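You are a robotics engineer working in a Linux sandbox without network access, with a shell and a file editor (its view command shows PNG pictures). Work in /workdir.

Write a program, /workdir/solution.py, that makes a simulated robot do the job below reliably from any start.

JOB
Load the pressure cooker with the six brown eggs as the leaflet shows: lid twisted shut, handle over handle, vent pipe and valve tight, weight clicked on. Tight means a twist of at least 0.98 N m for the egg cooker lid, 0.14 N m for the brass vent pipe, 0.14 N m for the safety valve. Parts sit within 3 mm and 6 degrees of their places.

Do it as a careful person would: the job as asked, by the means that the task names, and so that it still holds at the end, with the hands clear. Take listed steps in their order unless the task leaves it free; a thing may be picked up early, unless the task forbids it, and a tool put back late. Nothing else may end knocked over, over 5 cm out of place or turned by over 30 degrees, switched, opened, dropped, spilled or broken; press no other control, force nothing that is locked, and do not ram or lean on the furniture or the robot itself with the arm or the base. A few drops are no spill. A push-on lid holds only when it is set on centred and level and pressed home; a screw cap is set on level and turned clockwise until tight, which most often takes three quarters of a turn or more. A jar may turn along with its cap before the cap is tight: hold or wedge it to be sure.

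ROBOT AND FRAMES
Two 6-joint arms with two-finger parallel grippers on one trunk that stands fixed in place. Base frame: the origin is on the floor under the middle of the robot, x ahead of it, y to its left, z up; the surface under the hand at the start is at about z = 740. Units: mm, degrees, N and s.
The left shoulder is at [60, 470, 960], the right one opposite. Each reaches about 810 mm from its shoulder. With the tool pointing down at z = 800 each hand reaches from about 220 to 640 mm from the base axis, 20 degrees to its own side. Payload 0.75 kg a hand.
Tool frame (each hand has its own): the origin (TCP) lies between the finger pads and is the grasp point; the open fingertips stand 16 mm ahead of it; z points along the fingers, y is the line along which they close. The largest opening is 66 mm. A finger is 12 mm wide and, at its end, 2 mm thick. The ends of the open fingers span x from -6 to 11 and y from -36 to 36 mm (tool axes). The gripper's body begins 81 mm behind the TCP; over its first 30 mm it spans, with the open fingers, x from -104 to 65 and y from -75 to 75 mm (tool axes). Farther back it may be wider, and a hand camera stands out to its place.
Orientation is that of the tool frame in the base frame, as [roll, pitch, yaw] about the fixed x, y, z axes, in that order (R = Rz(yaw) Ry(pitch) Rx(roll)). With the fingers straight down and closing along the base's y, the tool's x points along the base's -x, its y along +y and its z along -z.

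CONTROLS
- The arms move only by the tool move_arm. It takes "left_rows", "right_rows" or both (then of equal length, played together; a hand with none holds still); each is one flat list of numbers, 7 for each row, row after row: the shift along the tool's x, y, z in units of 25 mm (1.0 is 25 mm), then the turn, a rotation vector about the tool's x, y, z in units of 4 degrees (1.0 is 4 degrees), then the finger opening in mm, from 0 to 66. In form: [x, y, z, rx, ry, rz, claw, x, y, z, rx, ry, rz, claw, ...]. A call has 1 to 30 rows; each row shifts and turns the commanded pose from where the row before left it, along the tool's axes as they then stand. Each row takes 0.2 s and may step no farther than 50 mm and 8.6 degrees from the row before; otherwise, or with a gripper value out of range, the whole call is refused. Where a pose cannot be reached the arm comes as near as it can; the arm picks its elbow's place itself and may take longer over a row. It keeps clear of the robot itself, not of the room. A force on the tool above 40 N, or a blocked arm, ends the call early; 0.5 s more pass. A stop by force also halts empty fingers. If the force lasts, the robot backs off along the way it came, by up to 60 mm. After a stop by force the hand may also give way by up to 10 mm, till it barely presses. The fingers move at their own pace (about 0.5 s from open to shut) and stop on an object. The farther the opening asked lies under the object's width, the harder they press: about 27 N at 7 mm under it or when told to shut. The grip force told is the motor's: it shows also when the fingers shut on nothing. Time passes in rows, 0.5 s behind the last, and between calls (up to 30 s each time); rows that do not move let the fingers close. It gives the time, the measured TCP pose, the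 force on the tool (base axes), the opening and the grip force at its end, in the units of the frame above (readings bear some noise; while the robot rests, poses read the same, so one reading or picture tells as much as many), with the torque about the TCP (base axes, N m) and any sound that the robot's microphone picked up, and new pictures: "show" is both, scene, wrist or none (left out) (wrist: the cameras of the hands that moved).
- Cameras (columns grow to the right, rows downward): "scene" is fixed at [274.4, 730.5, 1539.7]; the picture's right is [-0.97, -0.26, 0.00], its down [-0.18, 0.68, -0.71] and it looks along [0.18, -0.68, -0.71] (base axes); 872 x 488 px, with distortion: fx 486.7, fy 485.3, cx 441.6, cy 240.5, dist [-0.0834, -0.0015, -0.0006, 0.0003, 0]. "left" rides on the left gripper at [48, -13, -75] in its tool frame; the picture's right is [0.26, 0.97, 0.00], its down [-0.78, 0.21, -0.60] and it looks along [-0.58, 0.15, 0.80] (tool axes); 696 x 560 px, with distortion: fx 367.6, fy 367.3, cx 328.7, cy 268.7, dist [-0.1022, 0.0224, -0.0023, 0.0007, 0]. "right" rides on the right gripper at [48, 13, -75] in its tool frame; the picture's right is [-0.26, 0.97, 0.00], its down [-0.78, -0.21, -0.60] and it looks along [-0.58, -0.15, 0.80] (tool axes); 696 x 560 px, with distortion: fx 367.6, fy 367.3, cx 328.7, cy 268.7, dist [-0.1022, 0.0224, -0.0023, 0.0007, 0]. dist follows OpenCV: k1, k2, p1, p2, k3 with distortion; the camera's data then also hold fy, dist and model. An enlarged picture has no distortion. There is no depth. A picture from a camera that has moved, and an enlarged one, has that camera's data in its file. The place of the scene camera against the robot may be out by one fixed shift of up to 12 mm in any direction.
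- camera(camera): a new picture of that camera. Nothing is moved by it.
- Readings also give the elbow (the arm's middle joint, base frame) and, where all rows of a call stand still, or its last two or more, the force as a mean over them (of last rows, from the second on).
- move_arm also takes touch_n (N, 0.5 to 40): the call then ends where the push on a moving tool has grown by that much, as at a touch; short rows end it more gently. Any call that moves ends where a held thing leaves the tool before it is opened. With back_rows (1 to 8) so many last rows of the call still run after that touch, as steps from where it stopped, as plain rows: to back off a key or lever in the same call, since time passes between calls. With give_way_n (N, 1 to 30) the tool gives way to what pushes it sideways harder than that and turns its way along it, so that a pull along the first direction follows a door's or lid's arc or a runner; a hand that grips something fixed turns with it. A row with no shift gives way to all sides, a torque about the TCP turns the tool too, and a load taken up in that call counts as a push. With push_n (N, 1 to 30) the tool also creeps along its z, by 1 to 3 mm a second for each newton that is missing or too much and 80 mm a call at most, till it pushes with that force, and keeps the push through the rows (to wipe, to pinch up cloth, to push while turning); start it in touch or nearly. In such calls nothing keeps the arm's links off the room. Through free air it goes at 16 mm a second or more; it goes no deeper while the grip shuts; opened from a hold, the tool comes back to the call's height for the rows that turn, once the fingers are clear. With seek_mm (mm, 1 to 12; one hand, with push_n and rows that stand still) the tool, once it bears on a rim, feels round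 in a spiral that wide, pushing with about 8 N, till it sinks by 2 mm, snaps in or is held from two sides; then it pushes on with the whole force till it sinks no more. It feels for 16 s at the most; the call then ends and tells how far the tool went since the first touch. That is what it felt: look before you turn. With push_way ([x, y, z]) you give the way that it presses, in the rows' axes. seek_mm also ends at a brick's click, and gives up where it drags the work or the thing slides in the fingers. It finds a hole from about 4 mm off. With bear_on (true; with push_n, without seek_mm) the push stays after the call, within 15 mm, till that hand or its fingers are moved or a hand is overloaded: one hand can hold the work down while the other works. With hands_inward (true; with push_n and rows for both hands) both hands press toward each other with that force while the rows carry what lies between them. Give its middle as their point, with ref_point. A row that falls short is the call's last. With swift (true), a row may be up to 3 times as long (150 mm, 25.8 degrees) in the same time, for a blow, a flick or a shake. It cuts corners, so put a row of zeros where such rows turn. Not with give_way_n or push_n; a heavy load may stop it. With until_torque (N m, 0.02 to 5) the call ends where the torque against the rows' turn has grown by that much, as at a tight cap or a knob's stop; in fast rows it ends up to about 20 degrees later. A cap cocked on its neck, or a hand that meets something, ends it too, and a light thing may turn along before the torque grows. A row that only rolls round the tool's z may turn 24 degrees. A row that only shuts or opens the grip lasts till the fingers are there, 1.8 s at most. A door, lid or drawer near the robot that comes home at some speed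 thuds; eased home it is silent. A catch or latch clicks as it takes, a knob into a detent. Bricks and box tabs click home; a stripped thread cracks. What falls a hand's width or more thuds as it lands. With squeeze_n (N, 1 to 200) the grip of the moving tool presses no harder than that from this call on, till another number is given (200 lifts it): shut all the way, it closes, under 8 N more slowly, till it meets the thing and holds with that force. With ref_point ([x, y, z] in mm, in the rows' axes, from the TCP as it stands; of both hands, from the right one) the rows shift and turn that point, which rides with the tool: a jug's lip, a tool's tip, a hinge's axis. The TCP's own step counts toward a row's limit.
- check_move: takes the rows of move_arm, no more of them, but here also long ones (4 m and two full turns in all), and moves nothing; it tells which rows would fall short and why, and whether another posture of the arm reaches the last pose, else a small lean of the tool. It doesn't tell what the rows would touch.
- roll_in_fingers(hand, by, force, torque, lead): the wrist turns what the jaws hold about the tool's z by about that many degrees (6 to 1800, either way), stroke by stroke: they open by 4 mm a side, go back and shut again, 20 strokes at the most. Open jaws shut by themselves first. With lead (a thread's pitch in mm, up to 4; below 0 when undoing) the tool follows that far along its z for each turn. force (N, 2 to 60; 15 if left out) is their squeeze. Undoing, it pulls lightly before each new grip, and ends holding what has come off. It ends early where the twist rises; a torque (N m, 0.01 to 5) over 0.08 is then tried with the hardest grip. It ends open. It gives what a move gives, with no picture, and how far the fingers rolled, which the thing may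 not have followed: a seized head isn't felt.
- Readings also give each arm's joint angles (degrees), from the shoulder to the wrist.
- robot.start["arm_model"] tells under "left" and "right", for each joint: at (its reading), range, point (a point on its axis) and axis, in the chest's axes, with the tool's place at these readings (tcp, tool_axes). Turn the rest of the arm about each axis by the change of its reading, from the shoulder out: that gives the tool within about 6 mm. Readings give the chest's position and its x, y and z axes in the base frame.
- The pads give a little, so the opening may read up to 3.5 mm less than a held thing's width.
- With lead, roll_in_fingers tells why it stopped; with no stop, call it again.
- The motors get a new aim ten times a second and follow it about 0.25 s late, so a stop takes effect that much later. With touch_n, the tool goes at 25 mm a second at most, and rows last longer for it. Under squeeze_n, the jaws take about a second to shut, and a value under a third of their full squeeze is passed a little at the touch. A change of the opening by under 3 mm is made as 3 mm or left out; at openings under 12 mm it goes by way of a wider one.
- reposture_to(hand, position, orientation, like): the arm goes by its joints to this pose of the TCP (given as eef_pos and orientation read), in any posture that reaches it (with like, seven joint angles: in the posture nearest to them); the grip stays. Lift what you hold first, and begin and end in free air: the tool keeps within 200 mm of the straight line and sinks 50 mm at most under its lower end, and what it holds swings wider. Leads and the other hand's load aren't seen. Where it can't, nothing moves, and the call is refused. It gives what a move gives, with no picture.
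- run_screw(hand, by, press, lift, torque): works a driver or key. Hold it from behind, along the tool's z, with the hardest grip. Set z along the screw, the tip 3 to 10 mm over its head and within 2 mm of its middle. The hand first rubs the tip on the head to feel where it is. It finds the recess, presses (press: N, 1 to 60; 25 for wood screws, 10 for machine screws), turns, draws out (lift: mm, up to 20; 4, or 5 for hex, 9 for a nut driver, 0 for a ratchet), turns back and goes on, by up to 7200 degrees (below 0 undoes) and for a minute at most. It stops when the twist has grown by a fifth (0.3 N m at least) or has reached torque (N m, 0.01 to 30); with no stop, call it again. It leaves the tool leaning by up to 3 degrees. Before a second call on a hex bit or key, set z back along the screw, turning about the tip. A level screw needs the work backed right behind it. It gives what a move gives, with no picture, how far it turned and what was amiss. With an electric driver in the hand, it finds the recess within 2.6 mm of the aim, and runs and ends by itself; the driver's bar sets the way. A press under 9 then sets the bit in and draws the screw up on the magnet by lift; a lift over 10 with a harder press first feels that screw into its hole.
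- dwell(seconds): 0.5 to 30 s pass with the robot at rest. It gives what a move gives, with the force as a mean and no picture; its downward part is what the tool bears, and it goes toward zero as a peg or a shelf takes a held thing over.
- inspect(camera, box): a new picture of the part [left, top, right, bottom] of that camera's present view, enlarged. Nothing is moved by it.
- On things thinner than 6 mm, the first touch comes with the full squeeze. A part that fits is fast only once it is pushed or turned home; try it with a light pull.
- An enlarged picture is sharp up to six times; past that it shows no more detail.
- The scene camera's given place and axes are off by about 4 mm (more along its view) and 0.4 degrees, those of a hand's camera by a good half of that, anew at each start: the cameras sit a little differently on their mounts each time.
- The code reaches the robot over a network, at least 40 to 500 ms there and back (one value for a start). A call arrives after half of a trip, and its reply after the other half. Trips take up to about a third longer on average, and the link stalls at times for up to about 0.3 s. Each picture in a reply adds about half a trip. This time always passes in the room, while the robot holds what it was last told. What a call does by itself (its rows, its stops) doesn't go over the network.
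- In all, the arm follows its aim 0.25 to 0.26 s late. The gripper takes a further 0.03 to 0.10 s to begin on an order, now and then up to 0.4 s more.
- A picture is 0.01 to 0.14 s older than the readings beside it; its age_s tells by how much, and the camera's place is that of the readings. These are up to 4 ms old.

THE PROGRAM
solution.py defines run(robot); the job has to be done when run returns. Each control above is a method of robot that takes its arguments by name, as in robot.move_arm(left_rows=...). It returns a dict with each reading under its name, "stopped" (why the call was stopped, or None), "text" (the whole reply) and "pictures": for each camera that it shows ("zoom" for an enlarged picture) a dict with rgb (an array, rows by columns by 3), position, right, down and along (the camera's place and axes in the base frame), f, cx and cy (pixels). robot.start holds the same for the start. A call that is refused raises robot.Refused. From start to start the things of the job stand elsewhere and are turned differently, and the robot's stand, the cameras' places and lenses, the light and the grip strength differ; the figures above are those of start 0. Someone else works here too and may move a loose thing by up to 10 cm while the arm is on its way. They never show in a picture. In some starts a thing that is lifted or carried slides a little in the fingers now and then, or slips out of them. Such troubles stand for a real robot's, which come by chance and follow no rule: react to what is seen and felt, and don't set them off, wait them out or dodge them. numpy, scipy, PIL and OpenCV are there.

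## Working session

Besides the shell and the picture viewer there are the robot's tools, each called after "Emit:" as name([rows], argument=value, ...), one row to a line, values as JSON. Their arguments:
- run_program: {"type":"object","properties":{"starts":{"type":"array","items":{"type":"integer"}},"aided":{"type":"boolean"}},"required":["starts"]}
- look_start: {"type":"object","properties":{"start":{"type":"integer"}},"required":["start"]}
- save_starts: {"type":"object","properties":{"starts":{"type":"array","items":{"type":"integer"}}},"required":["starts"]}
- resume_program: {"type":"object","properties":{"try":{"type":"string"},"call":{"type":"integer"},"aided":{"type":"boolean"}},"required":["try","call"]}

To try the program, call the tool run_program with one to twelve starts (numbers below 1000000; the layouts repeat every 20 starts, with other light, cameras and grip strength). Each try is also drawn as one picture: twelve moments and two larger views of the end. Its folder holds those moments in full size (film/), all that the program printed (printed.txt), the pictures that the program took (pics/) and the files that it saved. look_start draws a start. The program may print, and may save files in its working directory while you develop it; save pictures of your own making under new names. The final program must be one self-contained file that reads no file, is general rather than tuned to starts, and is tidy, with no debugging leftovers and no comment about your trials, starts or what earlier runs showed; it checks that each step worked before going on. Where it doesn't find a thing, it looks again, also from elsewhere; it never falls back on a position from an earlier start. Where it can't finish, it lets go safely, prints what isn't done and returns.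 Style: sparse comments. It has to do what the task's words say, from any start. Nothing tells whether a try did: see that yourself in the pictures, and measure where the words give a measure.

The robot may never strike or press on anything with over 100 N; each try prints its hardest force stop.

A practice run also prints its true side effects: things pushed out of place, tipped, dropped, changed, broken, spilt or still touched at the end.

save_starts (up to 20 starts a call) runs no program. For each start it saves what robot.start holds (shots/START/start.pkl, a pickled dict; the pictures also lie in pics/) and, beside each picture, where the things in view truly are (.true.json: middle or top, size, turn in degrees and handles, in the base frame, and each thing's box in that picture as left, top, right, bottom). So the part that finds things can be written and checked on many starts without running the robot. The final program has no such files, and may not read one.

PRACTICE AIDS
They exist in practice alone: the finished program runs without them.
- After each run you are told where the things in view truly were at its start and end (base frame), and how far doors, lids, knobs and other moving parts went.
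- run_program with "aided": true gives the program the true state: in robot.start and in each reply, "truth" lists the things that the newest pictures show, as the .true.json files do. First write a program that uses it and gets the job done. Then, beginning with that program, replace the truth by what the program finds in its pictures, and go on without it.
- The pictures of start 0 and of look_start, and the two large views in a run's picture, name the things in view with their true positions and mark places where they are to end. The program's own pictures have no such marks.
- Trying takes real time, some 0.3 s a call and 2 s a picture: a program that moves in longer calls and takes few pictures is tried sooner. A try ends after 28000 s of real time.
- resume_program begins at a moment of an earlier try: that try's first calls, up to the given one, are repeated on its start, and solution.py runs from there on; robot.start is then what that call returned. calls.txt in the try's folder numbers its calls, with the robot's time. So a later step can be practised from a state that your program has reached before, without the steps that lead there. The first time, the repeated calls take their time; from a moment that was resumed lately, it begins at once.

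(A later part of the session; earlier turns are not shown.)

View /workdir/pics/leaf.png

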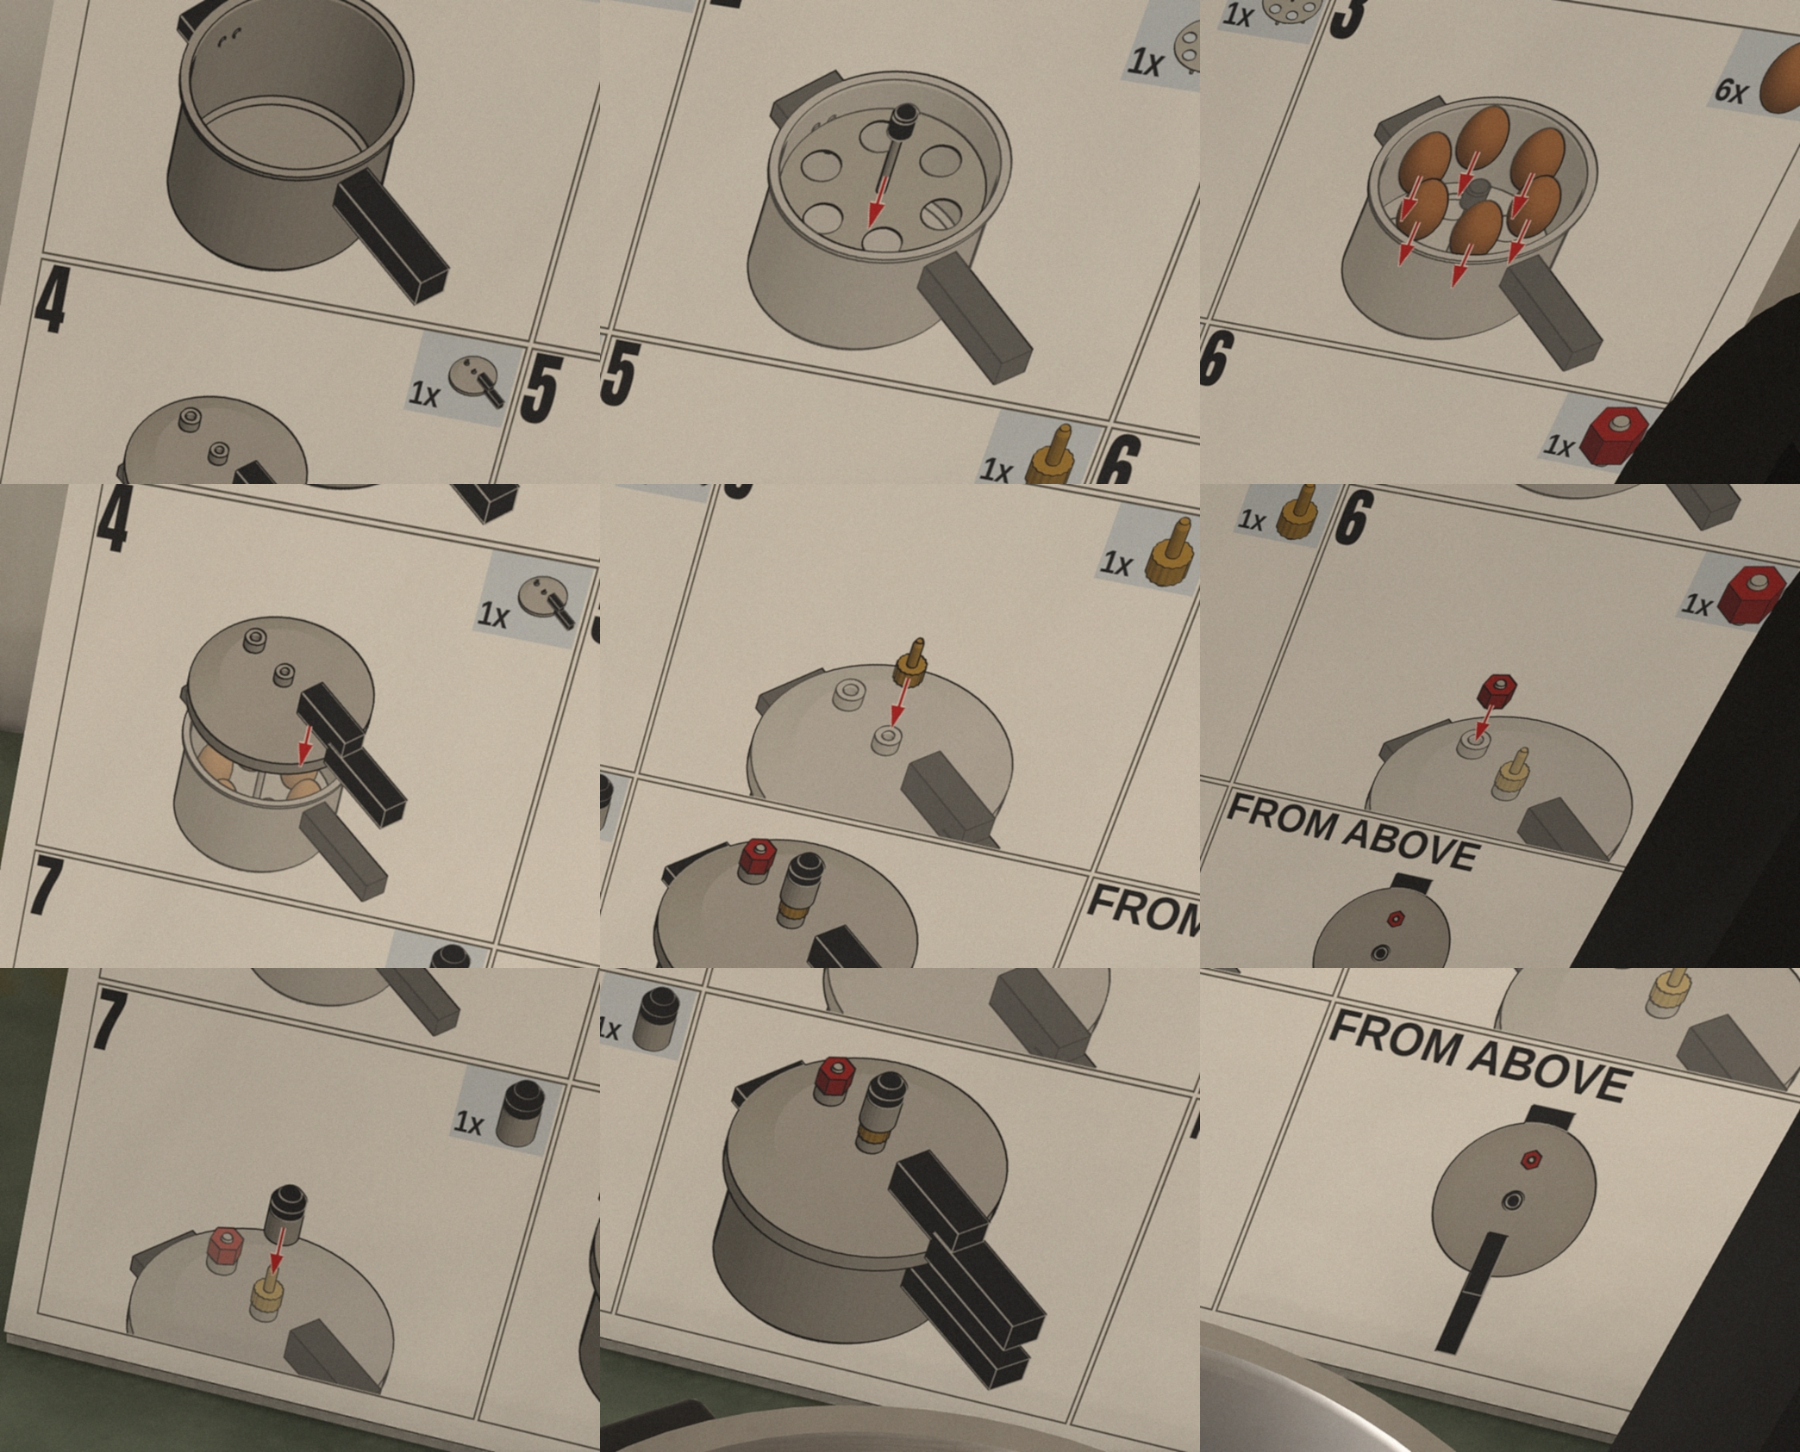

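```bash
cd /workdir
cat > solution.py <<'EOF'
import numpy as np, cv2, pickle, os, sys, time
from scipy.spatial.transform import Rotation as Rot
def Rof(o): return Rot.from_euler('xyz', o, degrees=True).as_matrix()
def down(yaw, tilt=0): return Rot.from_euler('z', yaw, degrees=True).as_matrix() @ Rot.from_euler('y', tilt, degrees=True).as_matrix() @ np.diag([-1.,1,-1])
LOG=[]
class Arm:
    def __init__(s, robot, side):
        s.r=robot; s.side=side; st=robot.start
        s.p=np.array(st[side+'_eef_pos']); s.R=Rof(st[side+'_orientation']); s.g=66
    def rows(s, p, R, step=25, rstep=6):
        p=np.array(p,float)
        rv=Rot.from_matrix(s.R.T@R).as_rotvec()
        n=max(1,int(np.ceil(max(np.linalg.norm(p-s.p)/step, np.degrees(np.linalg.norm(rv))/rstep))))
        d=(p-s.p)/n; out=[]
        for i in range(n):
            out+=list(s.R.T@d/25)+list(np.degrees(rv)/n/4)+[s.g]
            s.R=s.R@Rot.from_rotvec(rv/n).as_matrix(); s.p=s.p+d
        return [float(v) for v in out]
    def go(s,p,R,show='none',tag='',**k):
        r=s.r.move_arm(**{s.side+'_rows':s.rows(p,R)},show=show,**k)
        pm=np.array(r[s.side+'_eef_pos']); Rm=Rof(r[s.side+'_orientation'])
        print(tag,s.side,r['clock'],'cmd',s.p.round(1),'err',(pm-s.p).round(1),np.degrees(Rot.from_matrix(Rm@s.R.T).as_rotvec()).round(1),'F',r[s.side+'_force'],r[s.side+'_moment'],r['stopped'])
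        LOG.append((tag,s.side,s.p.copy(),s.R.copy(),r))
        return r
def run(robot):
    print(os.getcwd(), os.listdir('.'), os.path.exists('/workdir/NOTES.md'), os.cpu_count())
    L=Arm(robot,'left'); R=Arm(robot,'right')
    for i in range(3): r=R.go(R.p,R.R,tag='zero')
    print(r['text'])
    L.go([300,300,1050],down(0),tag='a')
    R.go([400,-300,1000],down(0),tag='a',show='both')
    for i in range(3): R.go(R.p,R.R,tag='zero')
    for d in ([1,0,0],[0,1,0],[0,0,1]):
        for sg in (1,-1):
            for i in range(5): R.go(R.p+2*sg*np.array(d),R.R,tag=f'step{d}{sg}')
    R.go([500,-275,950],down(0),tag='rack',show='wrist')
    R.go([550,-275,880],down(0),tag='rack2',show='wrist')
    R.go([480,-275,900],down(0,20),tag='rack3',show='wrist')
    R.go([400,-335,900],down(0),tag='eggs',show='wrist')
    R.go([400,-335,900],down(60),tag='eggs2',show='wrist')
    R.go([450,-150,960],down(40),tag='pot0',show='wrist')
    R.go([520,-40,930],down(40),tag='pot',show='both')
    R.go([520,-40,930],down(0),tag='pot2',show='wrist')
    R.go([400,-300,1000],down(0),tag='a',show='wrist')
    L.go([480,230,920],down(0),tag='lid',show='wrist')
    L.go([500,235,860],down(35),tag='lid2',show='wrist')
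    L.go([370,305,880],down(0),tag='parts',show='wrist')
    L.go([370,305,830],down(0),tag='parts2',show='wrist')
    L.go([400,200,960],down(0),tag='up')
    L.go([520,0,930],down(-40),tag='potL',show='wrist')
    L.go([520,0,930],down(35),tag='potL2',show='both')
    pickle.dump(LOG,open('log.pkl','wb'))
EOF
```

```text
(no output)
```

Emit:
run_program(starts=[0], aided=true)

```text
start 0: the program ran to its end; ended at 71 s after 54 calls; force stops 0; side effects: none; picture: runs/005_start0/film.png
truly, at the start (base frame, mm): egg rack middle [570.0, -275.0, 797.0], turned -90.0 degrees; brown egg middle [433.0, -270.0, 785.0], turned -90.0 degrees; brown egg middle [433.0, -335.0, 785.0], turned -90.0 degrees; brown egg middle [433.0, -400.0, 785.0], turned -90.0 degrees; brown egg middle [371.0, -270.0, 785.0], turned -90.0 degrees; brown egg middle [371.0, -335.0, 785.0], turned -90.0 degrees; brown egg middle [371.0, -400.0, 785.0], turned -90.0 degrees; egg cooker lid middle [502.0, 237.0, 779.0], turned -55.0 degrees; brass vent pipe middle [380.0, 370.0, 777.0], turned -90.0 degrees; safety valve middle [380.0, 305.0, 768.0], turned -90.0 degrees; whistle weight middle [380.0, 240.0, 770.0], turned -90.0 degrees; egg cooker pot middle [508.0, -51.0, 802.0], turned -50.0 degrees; cooker parts board middle [500.0, -20.0, 754.0], turned -90.0 degrees
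truly, at the end (base frame, mm): egg rack middle [570.0, -275.0, 797.0], turned -90.0 degrees; brown egg middle [433.0, -270.0, 785.0], turned -90.0 degrees; brown egg middle [433.0, -335.0, 785.0], turned -90.0 degrees; brown egg middle [433.0, -400.0, 785.0], turned -90.0 degrees; brown egg middle [371.0, -270.0, 785.0], turned -90.0 degrees; brown egg middle [371.0, -335.0, 785.0], turned -90.0 degrees; brown egg middle [371.0, -400.0, 785.0], turned -90.0 degrees; egg cooker lid middle [502.0, 237.0, 779.0], turned -55.0 degrees; brass vent pipe middle [380.0, 370.0, 777.0], turned -90.0 degrees; safety valve middle [380.0, 305.0, 768.0], turned -90.0 degrees; whistle weight middle [380.0, 240.0, 770.0], turned -90.0 degrees; egg cooker pot middle [508.0, -51.0, 802.0], turned -50.0 degrees; cooker parts board middle [500.0, -20.0, 754.0], turned -90.0 degrees; cooker leaflet middle [885.0, -13.0, 873.0], turned -95.0 degrees
5, -2.1] [-0.06, 0.07, 0.03] None
step[0, 0, 1]-1 right 33.1 cmd [ 400. -300. 1006.] err [-1.1  1.  -4.6] [-0.2  0.9  0.1] F [2.4, 1.2, -1.7] [-0.07, 0.09, -0.06] None
step[0, 0, 1]-1 right 34.0 cmd [ 400. -300. 1004.] err [-0.2  1.3 -2.6] [-0.   0.6  0.1] F [3.2, 1.8, 0.3] [-0.04, 0.07, -0.04] None
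step[0, 0, 1]-1 right 34.8 cmd [ 400. -300. 1002.] err [ 0.8  2.  -0.6] [0.2 0.3 0.1] F [3.6, 2.7, 2.2] [-0.08, 0.06, -0.06] None
step[0, 0, 1]-1 right 35.7 cmd [ 400. -300. 1000.] err [ 0.7  2.1 -0.7] [0.2 0.2 0.1] F [5.3, 2.8, 2.4] [-0.04, 0.04, -0.05] None
rack right 37.3 cmd [ 500. -275.  950.] err [-3.2  0.4 -1.9] [ 0.2  0.3 -0. ] F [-8.8, -3.7, -1.9] [-0.02, -0.1, -0.09] None
rack2 right 38.9 cmd [ 550. -275.  880.] err [-3.3 -0.6 -2.3] [ 0.1  0.6 -0. ] F [-11.0, -3.8, 0.4] [-0.04, 0.03, -0.1] None
rack3 right 40.6 cmd [ 480. -275.  900.] err [ 1.6  0.3 -4.4] [ 0.2  0.3 -0.2] F [5.9, 2.0, -0.4] [0.0, -0.13, 0.05] None
eggs right 42.4 cmd [ 400. -335.  900.] err [-0.8  2.1 -2.7] [0.3 0.9 0.2] F [7.5, 3.6, -1.6] [-0.01, 0.08, 0.12] None
eggs2 right 45.1 cmd [ 400. -335.  900.] err [-0.7  1.6 -3. ] [ 0.4  0.5 -0.2] F [3.6, 3.0, -1.8] [-0.07, 0.0, -0.05] None
pot0 right 47.8 cmd [ 450. -150.  960.] err [-1.9 -1.6  0.3] [-0.1  0.3  0.2] F [-9.0, -7.8, -2.6] [0.06, -0.05, 0.06] None
pot right 49.4 cmd [520. -40. 930.] err [-29.1 -47.7  12.6] [-0.2  0.4 -0. ] F [-4.7, -4.1, 0.6] [0.08, -0.05, 0.08] None
pot2 right 51.8 cmd [520. -40. 930.] err [-28.9 -47.5  11.4] [-0.2  0.2  0.1] F [2.1, 1.6, 1.7] [-0.03, 0.05, 0.12] None
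a right 55.0 cmd [ 400. -300. 1000.] err [-30.5 -45.6   9.9] [ 0.2  0.2 -0.3] F [6.3, 2.4, 2.2] [0.0, -0.12, -0.09] None
lid left 57.7 cmd [480. 230. 920.] err [-4.8 -2.7 -0.2] [-0.5  0.6  0. ] F [-8.7, 4.8, -1.6] [-0.01, -0.08, 0.1] None
lid2 left 59.6 cmd [500. 235. 860.] err [-3.8 -5.1  3. ] [-0.7  0.3 -0.9] F [-3.6, 1.8, 0.8] [0.0, 0.07, -0.07] None
parts left 61.5 cmd [370. 305. 880.] err [-0.5 -5.1 -2.3] [-0.4  0.8  0.6] F [5.5, -3.7, -1.5] [0.04, 0.07, 0.14] None
parts2 left 62.7 cmd [370. 305. 830.] err [ 0.4 -4.8  4.1] [-0.8 -0.   0.1] F [1.3, -1.1, 3.3] [0.05, 0.03, 0.05] None
up left 64.8 cmd [400. 200. 960.] err [-1.2  3.2  1.6] [-0.4  0.5  0. ] F [-5.4, 4.7, -1.0] [-0.1, 0.03, -0.09] None
potL left 67.2 cmd [520.   0. 930.] err [-41.5  71.6   0.2] [ 0.4  0.7 14.7] F [0.9, -0.2, -2.0] [-0.01, -0.09, 0.08] None
potL2 left 70.7 cmd [520.   0. 930.] err [-41.7  70.7   1.4] [ 0.3  0.8 13.9] F [5.5, -5.1, -2.5] [-0.02, 0.07, -0.11] None
```

```bash
cd /workdir; cat runs/005_start0/printed.txt; ls runs/005_start0 runs/005_start0/pics/*.png
```

```text
/workdir/runs/005_start0 ['.link', 'solution.py', 'printed.txt', 'pics'] True 2
zero right 0.8 cmd [ 303.6 -182.  1118.4] err [ 0.1 -0.5  0.1] [-0.1 -0.1 -0.1] F [1.9, 0.6, 0.1] [0.06, 0.03, 0.02] None
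zero right 1.7 cmd [ 303.6 -182.  1118.4] err [ 0.1 -0.5  0. ] [-0.1 -0.1 -0.1] F [1.3, 0.0, 0.8] [0.11, -0.02, 0.04] None
zero right 2.5 cmd [ 303.6 -182.  1118.4] err [ 0.1 -0.5  0. ] [-0.2 -0.1 -0.1] F [-0.1, 0.2, 1.0] [0.04, -0.03, 0.02] None
clock: 2.5
left_eef_pos: [281.4, 69.6, 1073.8]
left_orientation: [178.9, -0.6, 179.8]
left_force: [1.7, -1.3, 1.5]
left_mean force: [1.34, -2.2, 1.58]
left_moment: [0.02, 0.09, -0.01]
left_finger_gap: 66.1
left_gripper_force: 0.2
left_joint angles: [61.1, 21.9, 0.0, 57.0, 0.0, 102.3, 60.8]
left_elbow: [141.0, 324.0, 1216.1]
right_eef_pos: [303.7, -182.5, 1118.4]
right_orientation: [-178.9, -0.6, -179.8]
right_force: [-0.1, 0.2, 1.0]
right_mean force: [1.1, 0.25, 0.47]
right_moment: [0.04, -0.03, 0.02]
right_finger_gap: 66.1
right_gripper_force: 0.1
right_joint angles: [49.8, 5.5, 0.0, 71.9, -0.2, 103.8, 49.5]
right_elbow: [117.0, -403.0, 1252.9]
right joints allow a turn about the tool's z of: [120.0, -220.0]
chest position: [0.1, -0.0, 959.8]
chest axes: [[1.0, 0.0, 0.0], [0.0, 1.0, 0.0], [0.0, 0.0, 1.0]]
a left 5.2 cmd [ 300.  300. 1050.] err [ 1.5 -0.7  0.3] [-0.2  0.5  0.1] F [3.7, -4.8, 3.0] [0.09, 0.04, 0.11] None
a right 7.4 cmd [ 400. -300. 1000.] err [-0.4 -0.7  6.6] [ 0.4 -0.5 -0.1] F [-0.3, 0.1, 2.6] [-0.07, 0.06, -0.05] None
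zero right 8.4 cmd [ 400. -300. 1000.] err [-0.5 -0.3  5.1] [ 0.5 -0.5  0.1] F [-0.3, 0.8, 2.5] [-0.07, 0.02, -0.1] None
zero right 9.3 cmd [ 400. -300. 1000.] err [-0.6 -0.4  4.9] [ 0.5 -0.5  0.1] F [-0.9, 0.6, 2.4] [-0.04, 0.05, -0.08] None
zero right 10.1 cmd [ 400. -300. 1000.] err [-0.6 -0.5  4.8] [ 0.5 -0.5  0.1] F [-0.5, 0.1, 3.2] [-0.05, 0.03, -0.07] None
step[1, 0, 0]1 right 11.0 cmd [ 402. -300. 1000.] err [-2.5 -0.7  1.1] [0.2 0.  0.1] F [-5.2, -2.0, -1.1] [0.01, -0.08, -0.02] None
step[1, 0, 0]1 right 11.8 cmd [ 404. -300. 1000.] err [-3.8 -0.6  0.8] [0.2 0.2 0.1] F [-6.4, -3.5, -2.0] [-0.01, -0.11, -0.06] None
step[1, 0, 0]1 right 12.7 cmd [ 406. -300. 1000.] err [-4.4 -0.8  0.2] [0.1 0.2 0.1] F [-6.8, -2.1, -2.5] [-0.01, -0.03, -0.11] None
step[1, 0, 0]1 right 13.5 cmd [ 408. -300. 1000.] err [-3.8 -0.4 -0.1] [0.2 0.2 0.1] F [-6.7, -2.7, -2.4] [0.01, -0.08, -0.06] None
step[1, 0, 0]1 right 14.4 cmd [ 410. -300. 1000.] err [-3.3  0.1 -0.5] [0.2 0.2 0.1] F [-7.0, -2.5, -3.0] [-0.01, -0.08, -0.07] None
step[1, 0, 0]-1 right 15.2 cmd [ 408. -300. 1000.] err [-1.2  0.2 -0.4] [0.2 0.2 0.1] F [-2.5, 0.1, 0.9] [-0.04, 0.06, -0.07] None
step[1, 0, 0]-1 right 16.1 cmd [ 406. -300. 1000.] err [ 0.8  0.1 -0.4] [0.2 0.2 0.1] F [0.1, 0.5, -0.9] [0.0, -0.04, -0.1] None
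step[1, 0, 0]-1 right 16.9 cmd [ 404. -300. 1000.] err [ 2.1 -0.4 -1.3] [0.1 0.3 0.1] F [7.3, 3.8, 1.9] [-0.08, 0.07, 0.01] None
step[1, 0, 0]-1 right 17.8 cmd [ 402. -300. 1000.] err [ 2.4 -1.1 -2.8] [-0.   0.5  0.1] F [7.5, 3.5, 1.8] [-0.04, 0.06, 0.07] None
step[1, 0, 0]-1 right 18.6 cmd [ 400. -300. 1000.] err [ 2.6 -1.7 -2.9] [-0.   0.5  0.1] F [9.0, 3.1, 0.9] [-0.08, 0.06, 0.1] None
step[0, 1, 0]1 right 19.5 cmd [ 400. -298. 1000.] err [ 2.  -1.9 -2.9] [-0.   0.5  0.2] F [3.4, 1.2, -1.1] [-0.06, 0.01, 0.11] None
step[0, 1, 0]1 right 20.4 cmd [ 400. -296. 1000.] err [ 1.1 -2.  -3.1] [-0.   0.5  0.1] F [3.1, 0.7, 0.3] [-0.06, -0.01, 0.09] None
step[0, 1, 0]1 right 21.2 cmd [ 400. -294. 1000.] err [ 0.1 -2.3 -2.7] [-0.   0.5  0.2] F [1.0, -0.5, -1.8] [-0.01, -0.07, 0.1] None
step[0, 1, 0]1 right 22.1 cmd [ 400. -292. 1000.] err [-1.  -2.  -2.7] [-0.   0.5  0.1] F [-2.6, -2.5, -0.9] [-0.05, 0.06, 0.09] None
step[0, 1, 0]1 right 22.9 cmd [ 400. -290. 1000.] err [-1.4 -2.8 -2.4] [0.1 0.4 0.1] F [-5.3, -3.8, -3.4] [-0.03, -0.01, 0.08] None
step[0, 1, 0]-1 right 23.8 cmd [ 400. -292. 1000.] err [-1.3 -0.8 -2.3] [0.1 0.4 0.1] F [-0.3, -0.7, -1.4] [-0.06, 0.01, -0.01] None
step[0, 1, 0]-1 right 24.6 cmd [ 400. -294. 1000.] err [-1.2  1.3 -2.2] [0.1 0.4 0.1] F [-1.3, -0.6, -1.4] [-0.02, 0.03, 0.01] None
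step[0, 1, 0]-1 right 25.5 cmd [ 400. -296. 1000.] err [ 0.1  2.3 -2.2] [0.2 0.2 0.1] F [3.2, 2.6, 0.6] [-0.07, 0.03, -0.09] None
step[0, 1, 0]-1 right 26.3 cmd [ 400. -298. 1000.] err [ 0.2  2.9 -2.6] [0.1 0.3 0.1] F [6.3, 4.4, 1.9] [-0.01, 0.01, -0.1] None
step[0, 1, 0]-1 right 27.2 cmd [ 400. -300. 1000.] err [ 0.2  2.8 -3.9] [-0.   0.5  0.1] F [7.5, 4.6, 1.4] [-0.07, 0.03, -0.07] None
step[0, 0, 1]1 right 28.0 cmd [ 400. -300. 1002.] err [-0.2  1.6 -5. ] [-0.   0.5  0.1] F [5.8, 4.1, -0.5] [0.02, -0.06, -0.08] None
step[0, 0, 1]1 right 28.9 cmd [ 400. -300. 1004.] err [-2.   0.8 -6.8] [-0.2  1.   0.1] F [2.0, 2.0, -3.3] [0.01, -0.09, -0.03] None
step[0, 0, 1]1 right 29.7 cmd [ 400. -300. 1006.] err [-2.7  0.1 -8.5] [-0.3  1.2  0.1] F [0.5, 0.5, -3.3] [0.02, -0.1, -0.08] None
step[0, 0, 1]1 right 30.6 cmd [ 400. -300. 1008.] err [-2.6  0.2 -9.2] [-0.3  1.2  0.1] F [-0.2, 0.5, -4.3] [0.05, -0.1, -0.04] None
step[0, 0, 1]1 right 31.4 cmd [ 400. -300. 1010.] err [-2.3  0.4 -9.1] [-0.3  1.2  0.1] F [-0.5, -0.4, -4.1] [0.02, -0.08, -0.02] None
step[0, 0, 1]-1 right 32.3 cmd [ 400. -300. 1008.] err [-2.2  0.4 -6.8] [-0.3  1.1  0.1] F [2.5, 1.5, -2.1] [-0.06, 0.07, 0.03] None
step[0, 0, 1]-1 right 33.1 cmd [ 400. -300. 1006.] err [-1.1  1.  -4.6] [-0.2  0.9  0.1] F [2.4, 1.2, -1.7] [-0.07, 0.09, -0.06] None
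step[0, 0, 1]-1 right 34.0 cmd [ 400. -300. 1004.] err [-0.2  1.3 -2.6] [-0.   0.6  0.1] F [3.2, 1.8, 0.3] [-0.04, 0.07, -0.04] None
step[0, 0, 1]-1 right 34.8 cmd [ 400. -300. 1002.] err [ 0.8  2.  -0.6] [0.2 0.3 0.1] F [3.6, 2.7, 2.2] [-0.08, 0.06, -0.06] None
step[0, 0, 1]-1 right 35.7 cmd [ 400. -300. 1000.] err [ 0.7  2.1 -0.7] [0.2 0.2 0.1] F [5.3, 2.8, 2.4] [-0.04, 0.04, -0.05] None
rack right 37.3 cmd [ 500. -275.  950.] err [-3.2  0.4 -1.9] [ 0.2  0.3 -0. ] F [-8.8, -3.7, -1.9] [-0.02, -0.1, -0.09] None
rack2 right 38.9 cmd [ 550. -275.  880.] err [-3.3 -0.6 -2.3] [ 0.1  0.6 -0. ] F [-11.0, -3.8, 0.4] [-0.04, 0.03, -0.1] None
rack3 right 40.6 cmd [ 480. -275.  900.] err [ 1.6  0.3 -4.4] [ 0.2  0.3 -0.2] F [5.9, 2.0, -0.4] [0.0, -0.13, 0.05] None
eggs right 42.4 cmd [ 400. -335.  900.] err [-0.8  2.1 -2.7] [0.3 0.9 0.2] F [7.5, 3.6, -1.6] [-0.01, 0.08, 0.12] None
eggs2 right 45.1 cmd [ 400. -335.  900.] err [-0.7  1.6 -3. ] [ 0.4  0.5 -0.2] F [3.6, 3.0, -1.8] [-0.07, 0.0, -0.05] None
pot0 right 47.8 cmd [ 450. -150.  960.] err [-1.9 -1.6  0.3] [-0.1  0.3  0.2] F [-9.0, -7.8, -2.6] [0.06, -0.05, 0.06] None
pot right 49.4 cmd [520. -40. 930.] err [-29.1 -47.7  12.6] [-0.2  0.4 -0. ] F [-4.7, -4.1, 0.6] [0.08, -0.05, 0.08] None
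pot2 right 51.8 cmd [520. -40. 930.] err [-28.9 -47.5  11.4] [-0.2  0.2  0.1] F [2.1, 1.6, 1.7] [-0.03, 0.05, 0.12] None
a right 55.0 cmd [ 400. -300. 1000.] err [-30.5 -45.6   9.9] [ 0.2  0.2 -0.3] F [6.3, 2.4, 2.2] [0.0, -0.12, -0.09] None
lid left 57.7 cmd [480. 230. 920.] err [-4.8 -2.7 -0.2] [-0.5  0.6  0. ] F [-8.7, 4.8, -1.6] [-0.01, -0.08, 0.1] None
lid2 left 59.6 cmd [500. 235. 860.] err [-3.8 -5.1  3. ] [-0.7  0.3 -0.9] F [-3.6, 1.8, 0.8] [0.0, 0.07, -0.07] None
parts left 61.5 cmd [370. 305. 880.] err [-0.5 -5.1 -2.3] [-0.4  0.8  0.6] F [5.5, -3.7, -1.5] [0.04, 0.07, 0.14] None
parts2 left 62.7 cmd [370. 305. 830.] err [ 0.4 -4.8  4.1] [-0.8 -0.   0.1] F [1.3, -1.1, 3.3] [0.05, 0.03, 0.05] None
up left 64.8 cmd [400. 200. 960.] err [-1.2  3.2  1.6] [-0.4  0.5  0. ] F [-5.4, 4.7, -1.0] [-0.1, 0.03, -0.09] None
potL left 67.2 cmd [520.   0. 930.] err [-41.5  71.6   0.2] [ 0.4  0.7 14.7] F [0.9, -0.2, -2.0] [-0.01, -0.09, 0.08] None
potL2 left 70.7 cmd [520.   0. 930.] err [-41.7  70.7   1.4] [ 0.3  0.8 13.9] F [5.5, -5.1, -2.5] [-0.02, 0.07, -0.11] None
runs/005_start0/pics/000_left.png
runs/005_start0/pics/000_right.png
runs/005_start0/pics/000_scene.png
runs/005_start0/pics/006_right.png
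runs/005_start0/pics/006_scene.png
runs/005_start0/pics/045_right.png
runs/005_start0/pics/046_right.png
runs/005_start0/pics/048_right.png
runs/005_start0/pics/049_right.png
runs/005_start0/pics/050_right.png
runs/005_start0/pics/052_right.png
runs/005_start0/pics/053_right.png
runs/005_start0/pics/053_scene.png
runs/005_start0/pics/054_right.png
runs/005_start0/pics/055_right.png
runs/005_start0/pics/057_left.png
runs/005_start0/pics/058_left.png
runs/005_start0/pics/059_left.png
runs/005_start0/pics/061_left.png
runs/005_start0/pics/063_left.png
runs/005_start0/pics/065_left.png
runs/005_start0/pics/065_scene.png

runs/005_start0:
calls.txt
film
film.png
log.pkl
pics
printed.txt
solution.py
```

```bash
cd /workdir; cat > mont.py <<'EOF'
import cv2,numpy as np,sys
def mont(files,out,cols=3,w=620):
    ims=[]
    for f in files:
        i=cv2.imread(f) if isinstance(f,str) else f
        i=cv2.resize(i,(w,int(round(w*i.shape[0]/i.shape[1]))),interpolation=cv2.INTER_AREA)
        if isinstance(f,str): cv2.putText(i,f.split('/')[-1],(5,18),0,0.55,(0,255,255),2)
        ims.append(i)
    h=max(i.shape[0] for i in ims)
    ims=[np.pad(i,((0,h-i.shape[0]),(0,0),(0,0))) for i in ims]
    while len(ims)%cols: ims.append(ims[0]*0)
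    cv2.imwrite(out,np.vstack([np.hstack(ims[r:r+cols]) for r in range(0,len(ims),cols)]))
if __name__=='__main__':
    mont(sys.argv[3:],'/workdir/pics/m.png',int(sys.argv[1]),int(sys.argv[2]))
EOF
cd runs/005_start0/pics; python3 /workdir/mont.py 3 620 006_right.png 045_right.png 046_right.png 049_right.png 052_right.png 053_right.png 057_left.png 058_left.png 061_left.png
```

```text
(no output)
```

View /workdir/pics/m.png

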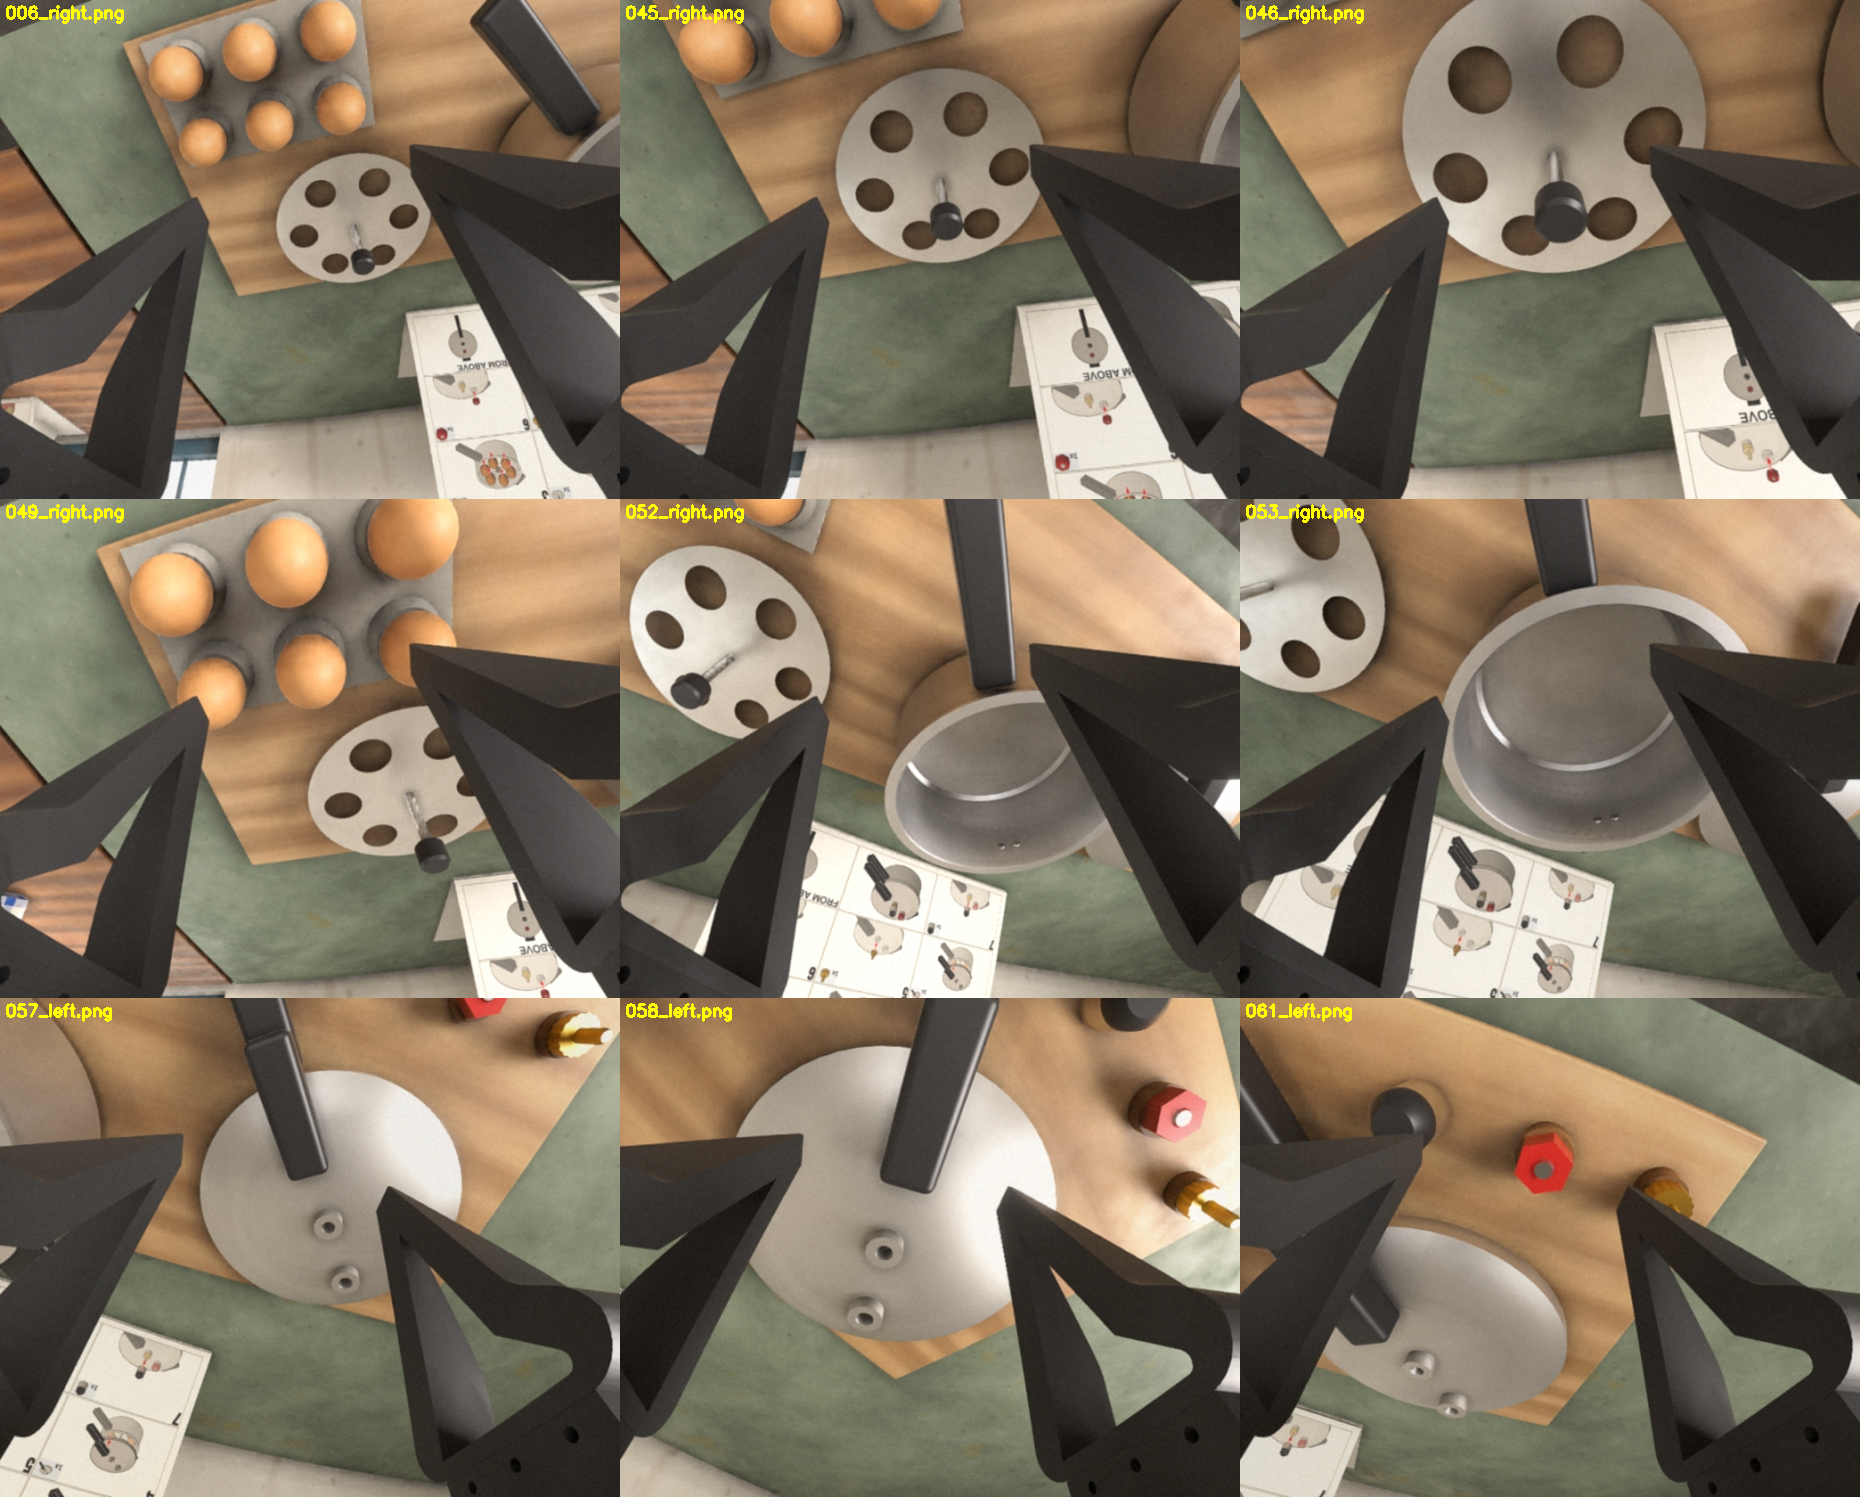

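```bash
cd /workdir; cat > geo.py <<'EOF'
import numpy as np, cv2, json, pickle
from scipy.spatial.transform import Rotation as Rot
from scipy.optimize import least_squares
def Rof(o): return Rot.from_euler('xyz', o, degrees=True).as_matrix()
def rv(v): return Rot.from_rotvec(np.radians(v)).as_matrix()
def loadpic(f):
    p=json.load(open(f[:-4]+'.json')); p['rgb']=cv2.imread(f)[:,:,::-1].copy(); return p
class Cam:
    def __init__(s,p):
        s.p=p; s.pos=np.array(p['position'],float)
        M=np.array([p['right'],p['down'],p['along']],float).T
        u,_,vt=np.linalg.svd(M); s.R=u@vt
        s.f=np.array([p['f'],p.get('fy',p['f'])]); s.c=np.array([p['cx'],p['cy']]); s.d=np.array(p.get('dist',[0]*5),float)
        s.img=cv2.GaussianBlur(p['rgb'].astype(np.float32),(0,0),0.7)
        s.e=np.zeros(6)
    def pose(s,e=None):
        e=s.e if e is None else e
        return s.pos+e[:3], rv(e[3:])@s.R
    def proj(s,P,e=None):
        pos,R=s.pose(e); Q=(P-pos)@R
        z=np.maximum(Q[:,2],1); x=Q[:,0]/z; y=Q[:,1]/z; r2=np.minimum(x*x+y*y,2.5)
        k1,k2,p1,p2,k3=s.d; g=1+k1*r2+k2*r2*r2+k3*r2**3
        return np.c_[x*g+2*p1*x*y+p2*(r2+2*x*x), y*g+p1*(r2+2*y*y)+2*p2*x*y]*s.f+s.c
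    def ray(s,uv):
        K=np.array([[s.f[0],0,s.c[0]],[0,s.f[1],s.c[1]],[0,0,1]])
        n=cv2.undistortPointsIter(np.array(uv,float).reshape(-1,1,2),K,s.d,None,None,(3,40,1e-9)).reshape(-1,2)
        pos,R=s.pose(); return np.c_[n,np.ones(len(n))]@R.T
    def onz(s,uv,z):
        d=s.ray(uv); pos,_=s.pose(); return pos+d*((z-pos[2])/d[:,2])[:,None]
def circ(r,z,n=60,c=(0,0)):
    a=np.arange(n)*2*np.pi/n
    return np.c_[c[0]+r*np.cos(a),c[1]+r*np.sin(a),np.full(n,z,float)], np.c_[-np.sin(a),np.cos(a),0*a]
def line(a,b,n=12):
    a=np.array(a,float);b=np.array(b,float);t=(np.arange(n)+.5)[:,None]/n
    return a+(b-a)*t, np.tile((b-a)/np.linalg.norm(b-a),(n,1))
def cat(l): return np.vstack([x[0] for x in l]),np.vstack([x[1] for x in l])
def search(cam,P,T,rad):
    u=cam.proj(P); t=cam.proj(P+0.2*T)-u; t/=np.linalg.norm(t,axis=1)[:,None]+1e-9; n=np.c_[-t[:,1],t[:,0]]
    k=np.arange(-rad-1,rad+1.01,0.5); prof=0
    for w in (-1.5,0,1.5):
        X=u[:,None]+n[:,None]*k[None,:,None]+w*t[:,None]
        prof=prof+cv2.remap(cam.img,X[...,0].astype(np.float32),X[...,1].astype(np.float32),cv2.INTER_LINEAR,borderMode=cv2.BORDER_REPLICATE)/3
    g=np.linalg.norm(prof[:,2:]-prof[:,:-2],axis=2); k=k[1:-1]
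    pk=(g[:,1:-1]>=g[:,:-2])&(g[:,1:-1]>g[:,2:])
    sc=pk*np.minimum(g[:,1:-1],25)*np.exp(-0.5*(k[1:-1]/(0.7*rad))**2)
    j=sc.argmax(1)+1; i=np.arange(len(j)); a,b,c=g[i,j-1],g[i,j],g[i,j+1]
    d=k[j]+0.25*(a-c)/np.minimum(a-2*b+c,-1e-6)
    H,W=cam.img.shape[:2]
    ok=(sc.max(1)>0)&(b>4)&(u[:,0]>3)&(u[:,0]<W-4)&(u[:,1]>3)&(u[:,1]<H-4)
    if getattr(cam,'mask',None) is not None:
        ui=np.clip(u.round().astype(int),0,[W-1,H-1]); ok&=cam.mask[ui[:,1],ui[:,0]]==0
    return u+n*d[:,None],n,ok
def draw(cam,P,scale=1,img=None,col=(0,255,0)):
    if img is None: img=cv2.resize(cam.p['rgb'][:,:,::-1],None,fx=scale,fy=scale,interpolation=cv2.INTER_CUBIC)
    for u in (cam.proj(P)+.5)*scale-.5:
        if np.abs(u).max()<5000: cv2.circle(img,tuple(int(round(v*16)) for v in u),16,col,-1,cv2.LINE_AA,4)
    return img
EOF
cat > t1.py <<'EOF'
from geo import *
from mont import mont
d='runs/005_start0/pics/'
def model():
    l=[circ(88,772,80,(570,-275)),circ(100,852,80,(550,-15)),circ(108,765,80,(550,270))]
    for a in np.radians(np.arange(6)*60+30): l.append(circ(17,772,24,(570+60*np.cos(a),-275+60*np.sin(a))))
    B=[(335,-450,752),(665,-450,752),(665,410,752),(335,410,752)]
    l+=[line(B[i],B[(i+1)%4],40) for i in range(4)]
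    return cat(l)
P,T=model()
mont([draw(Cam(loadpic(d+f)),P) for f in '006_right.png 046_right.png 053_right.png 057_left.png 061_left.png 006_scene.png'.split()],'pics/m.png',3,620)
EOF
python3 t1.py
```

```text
(no output)
```

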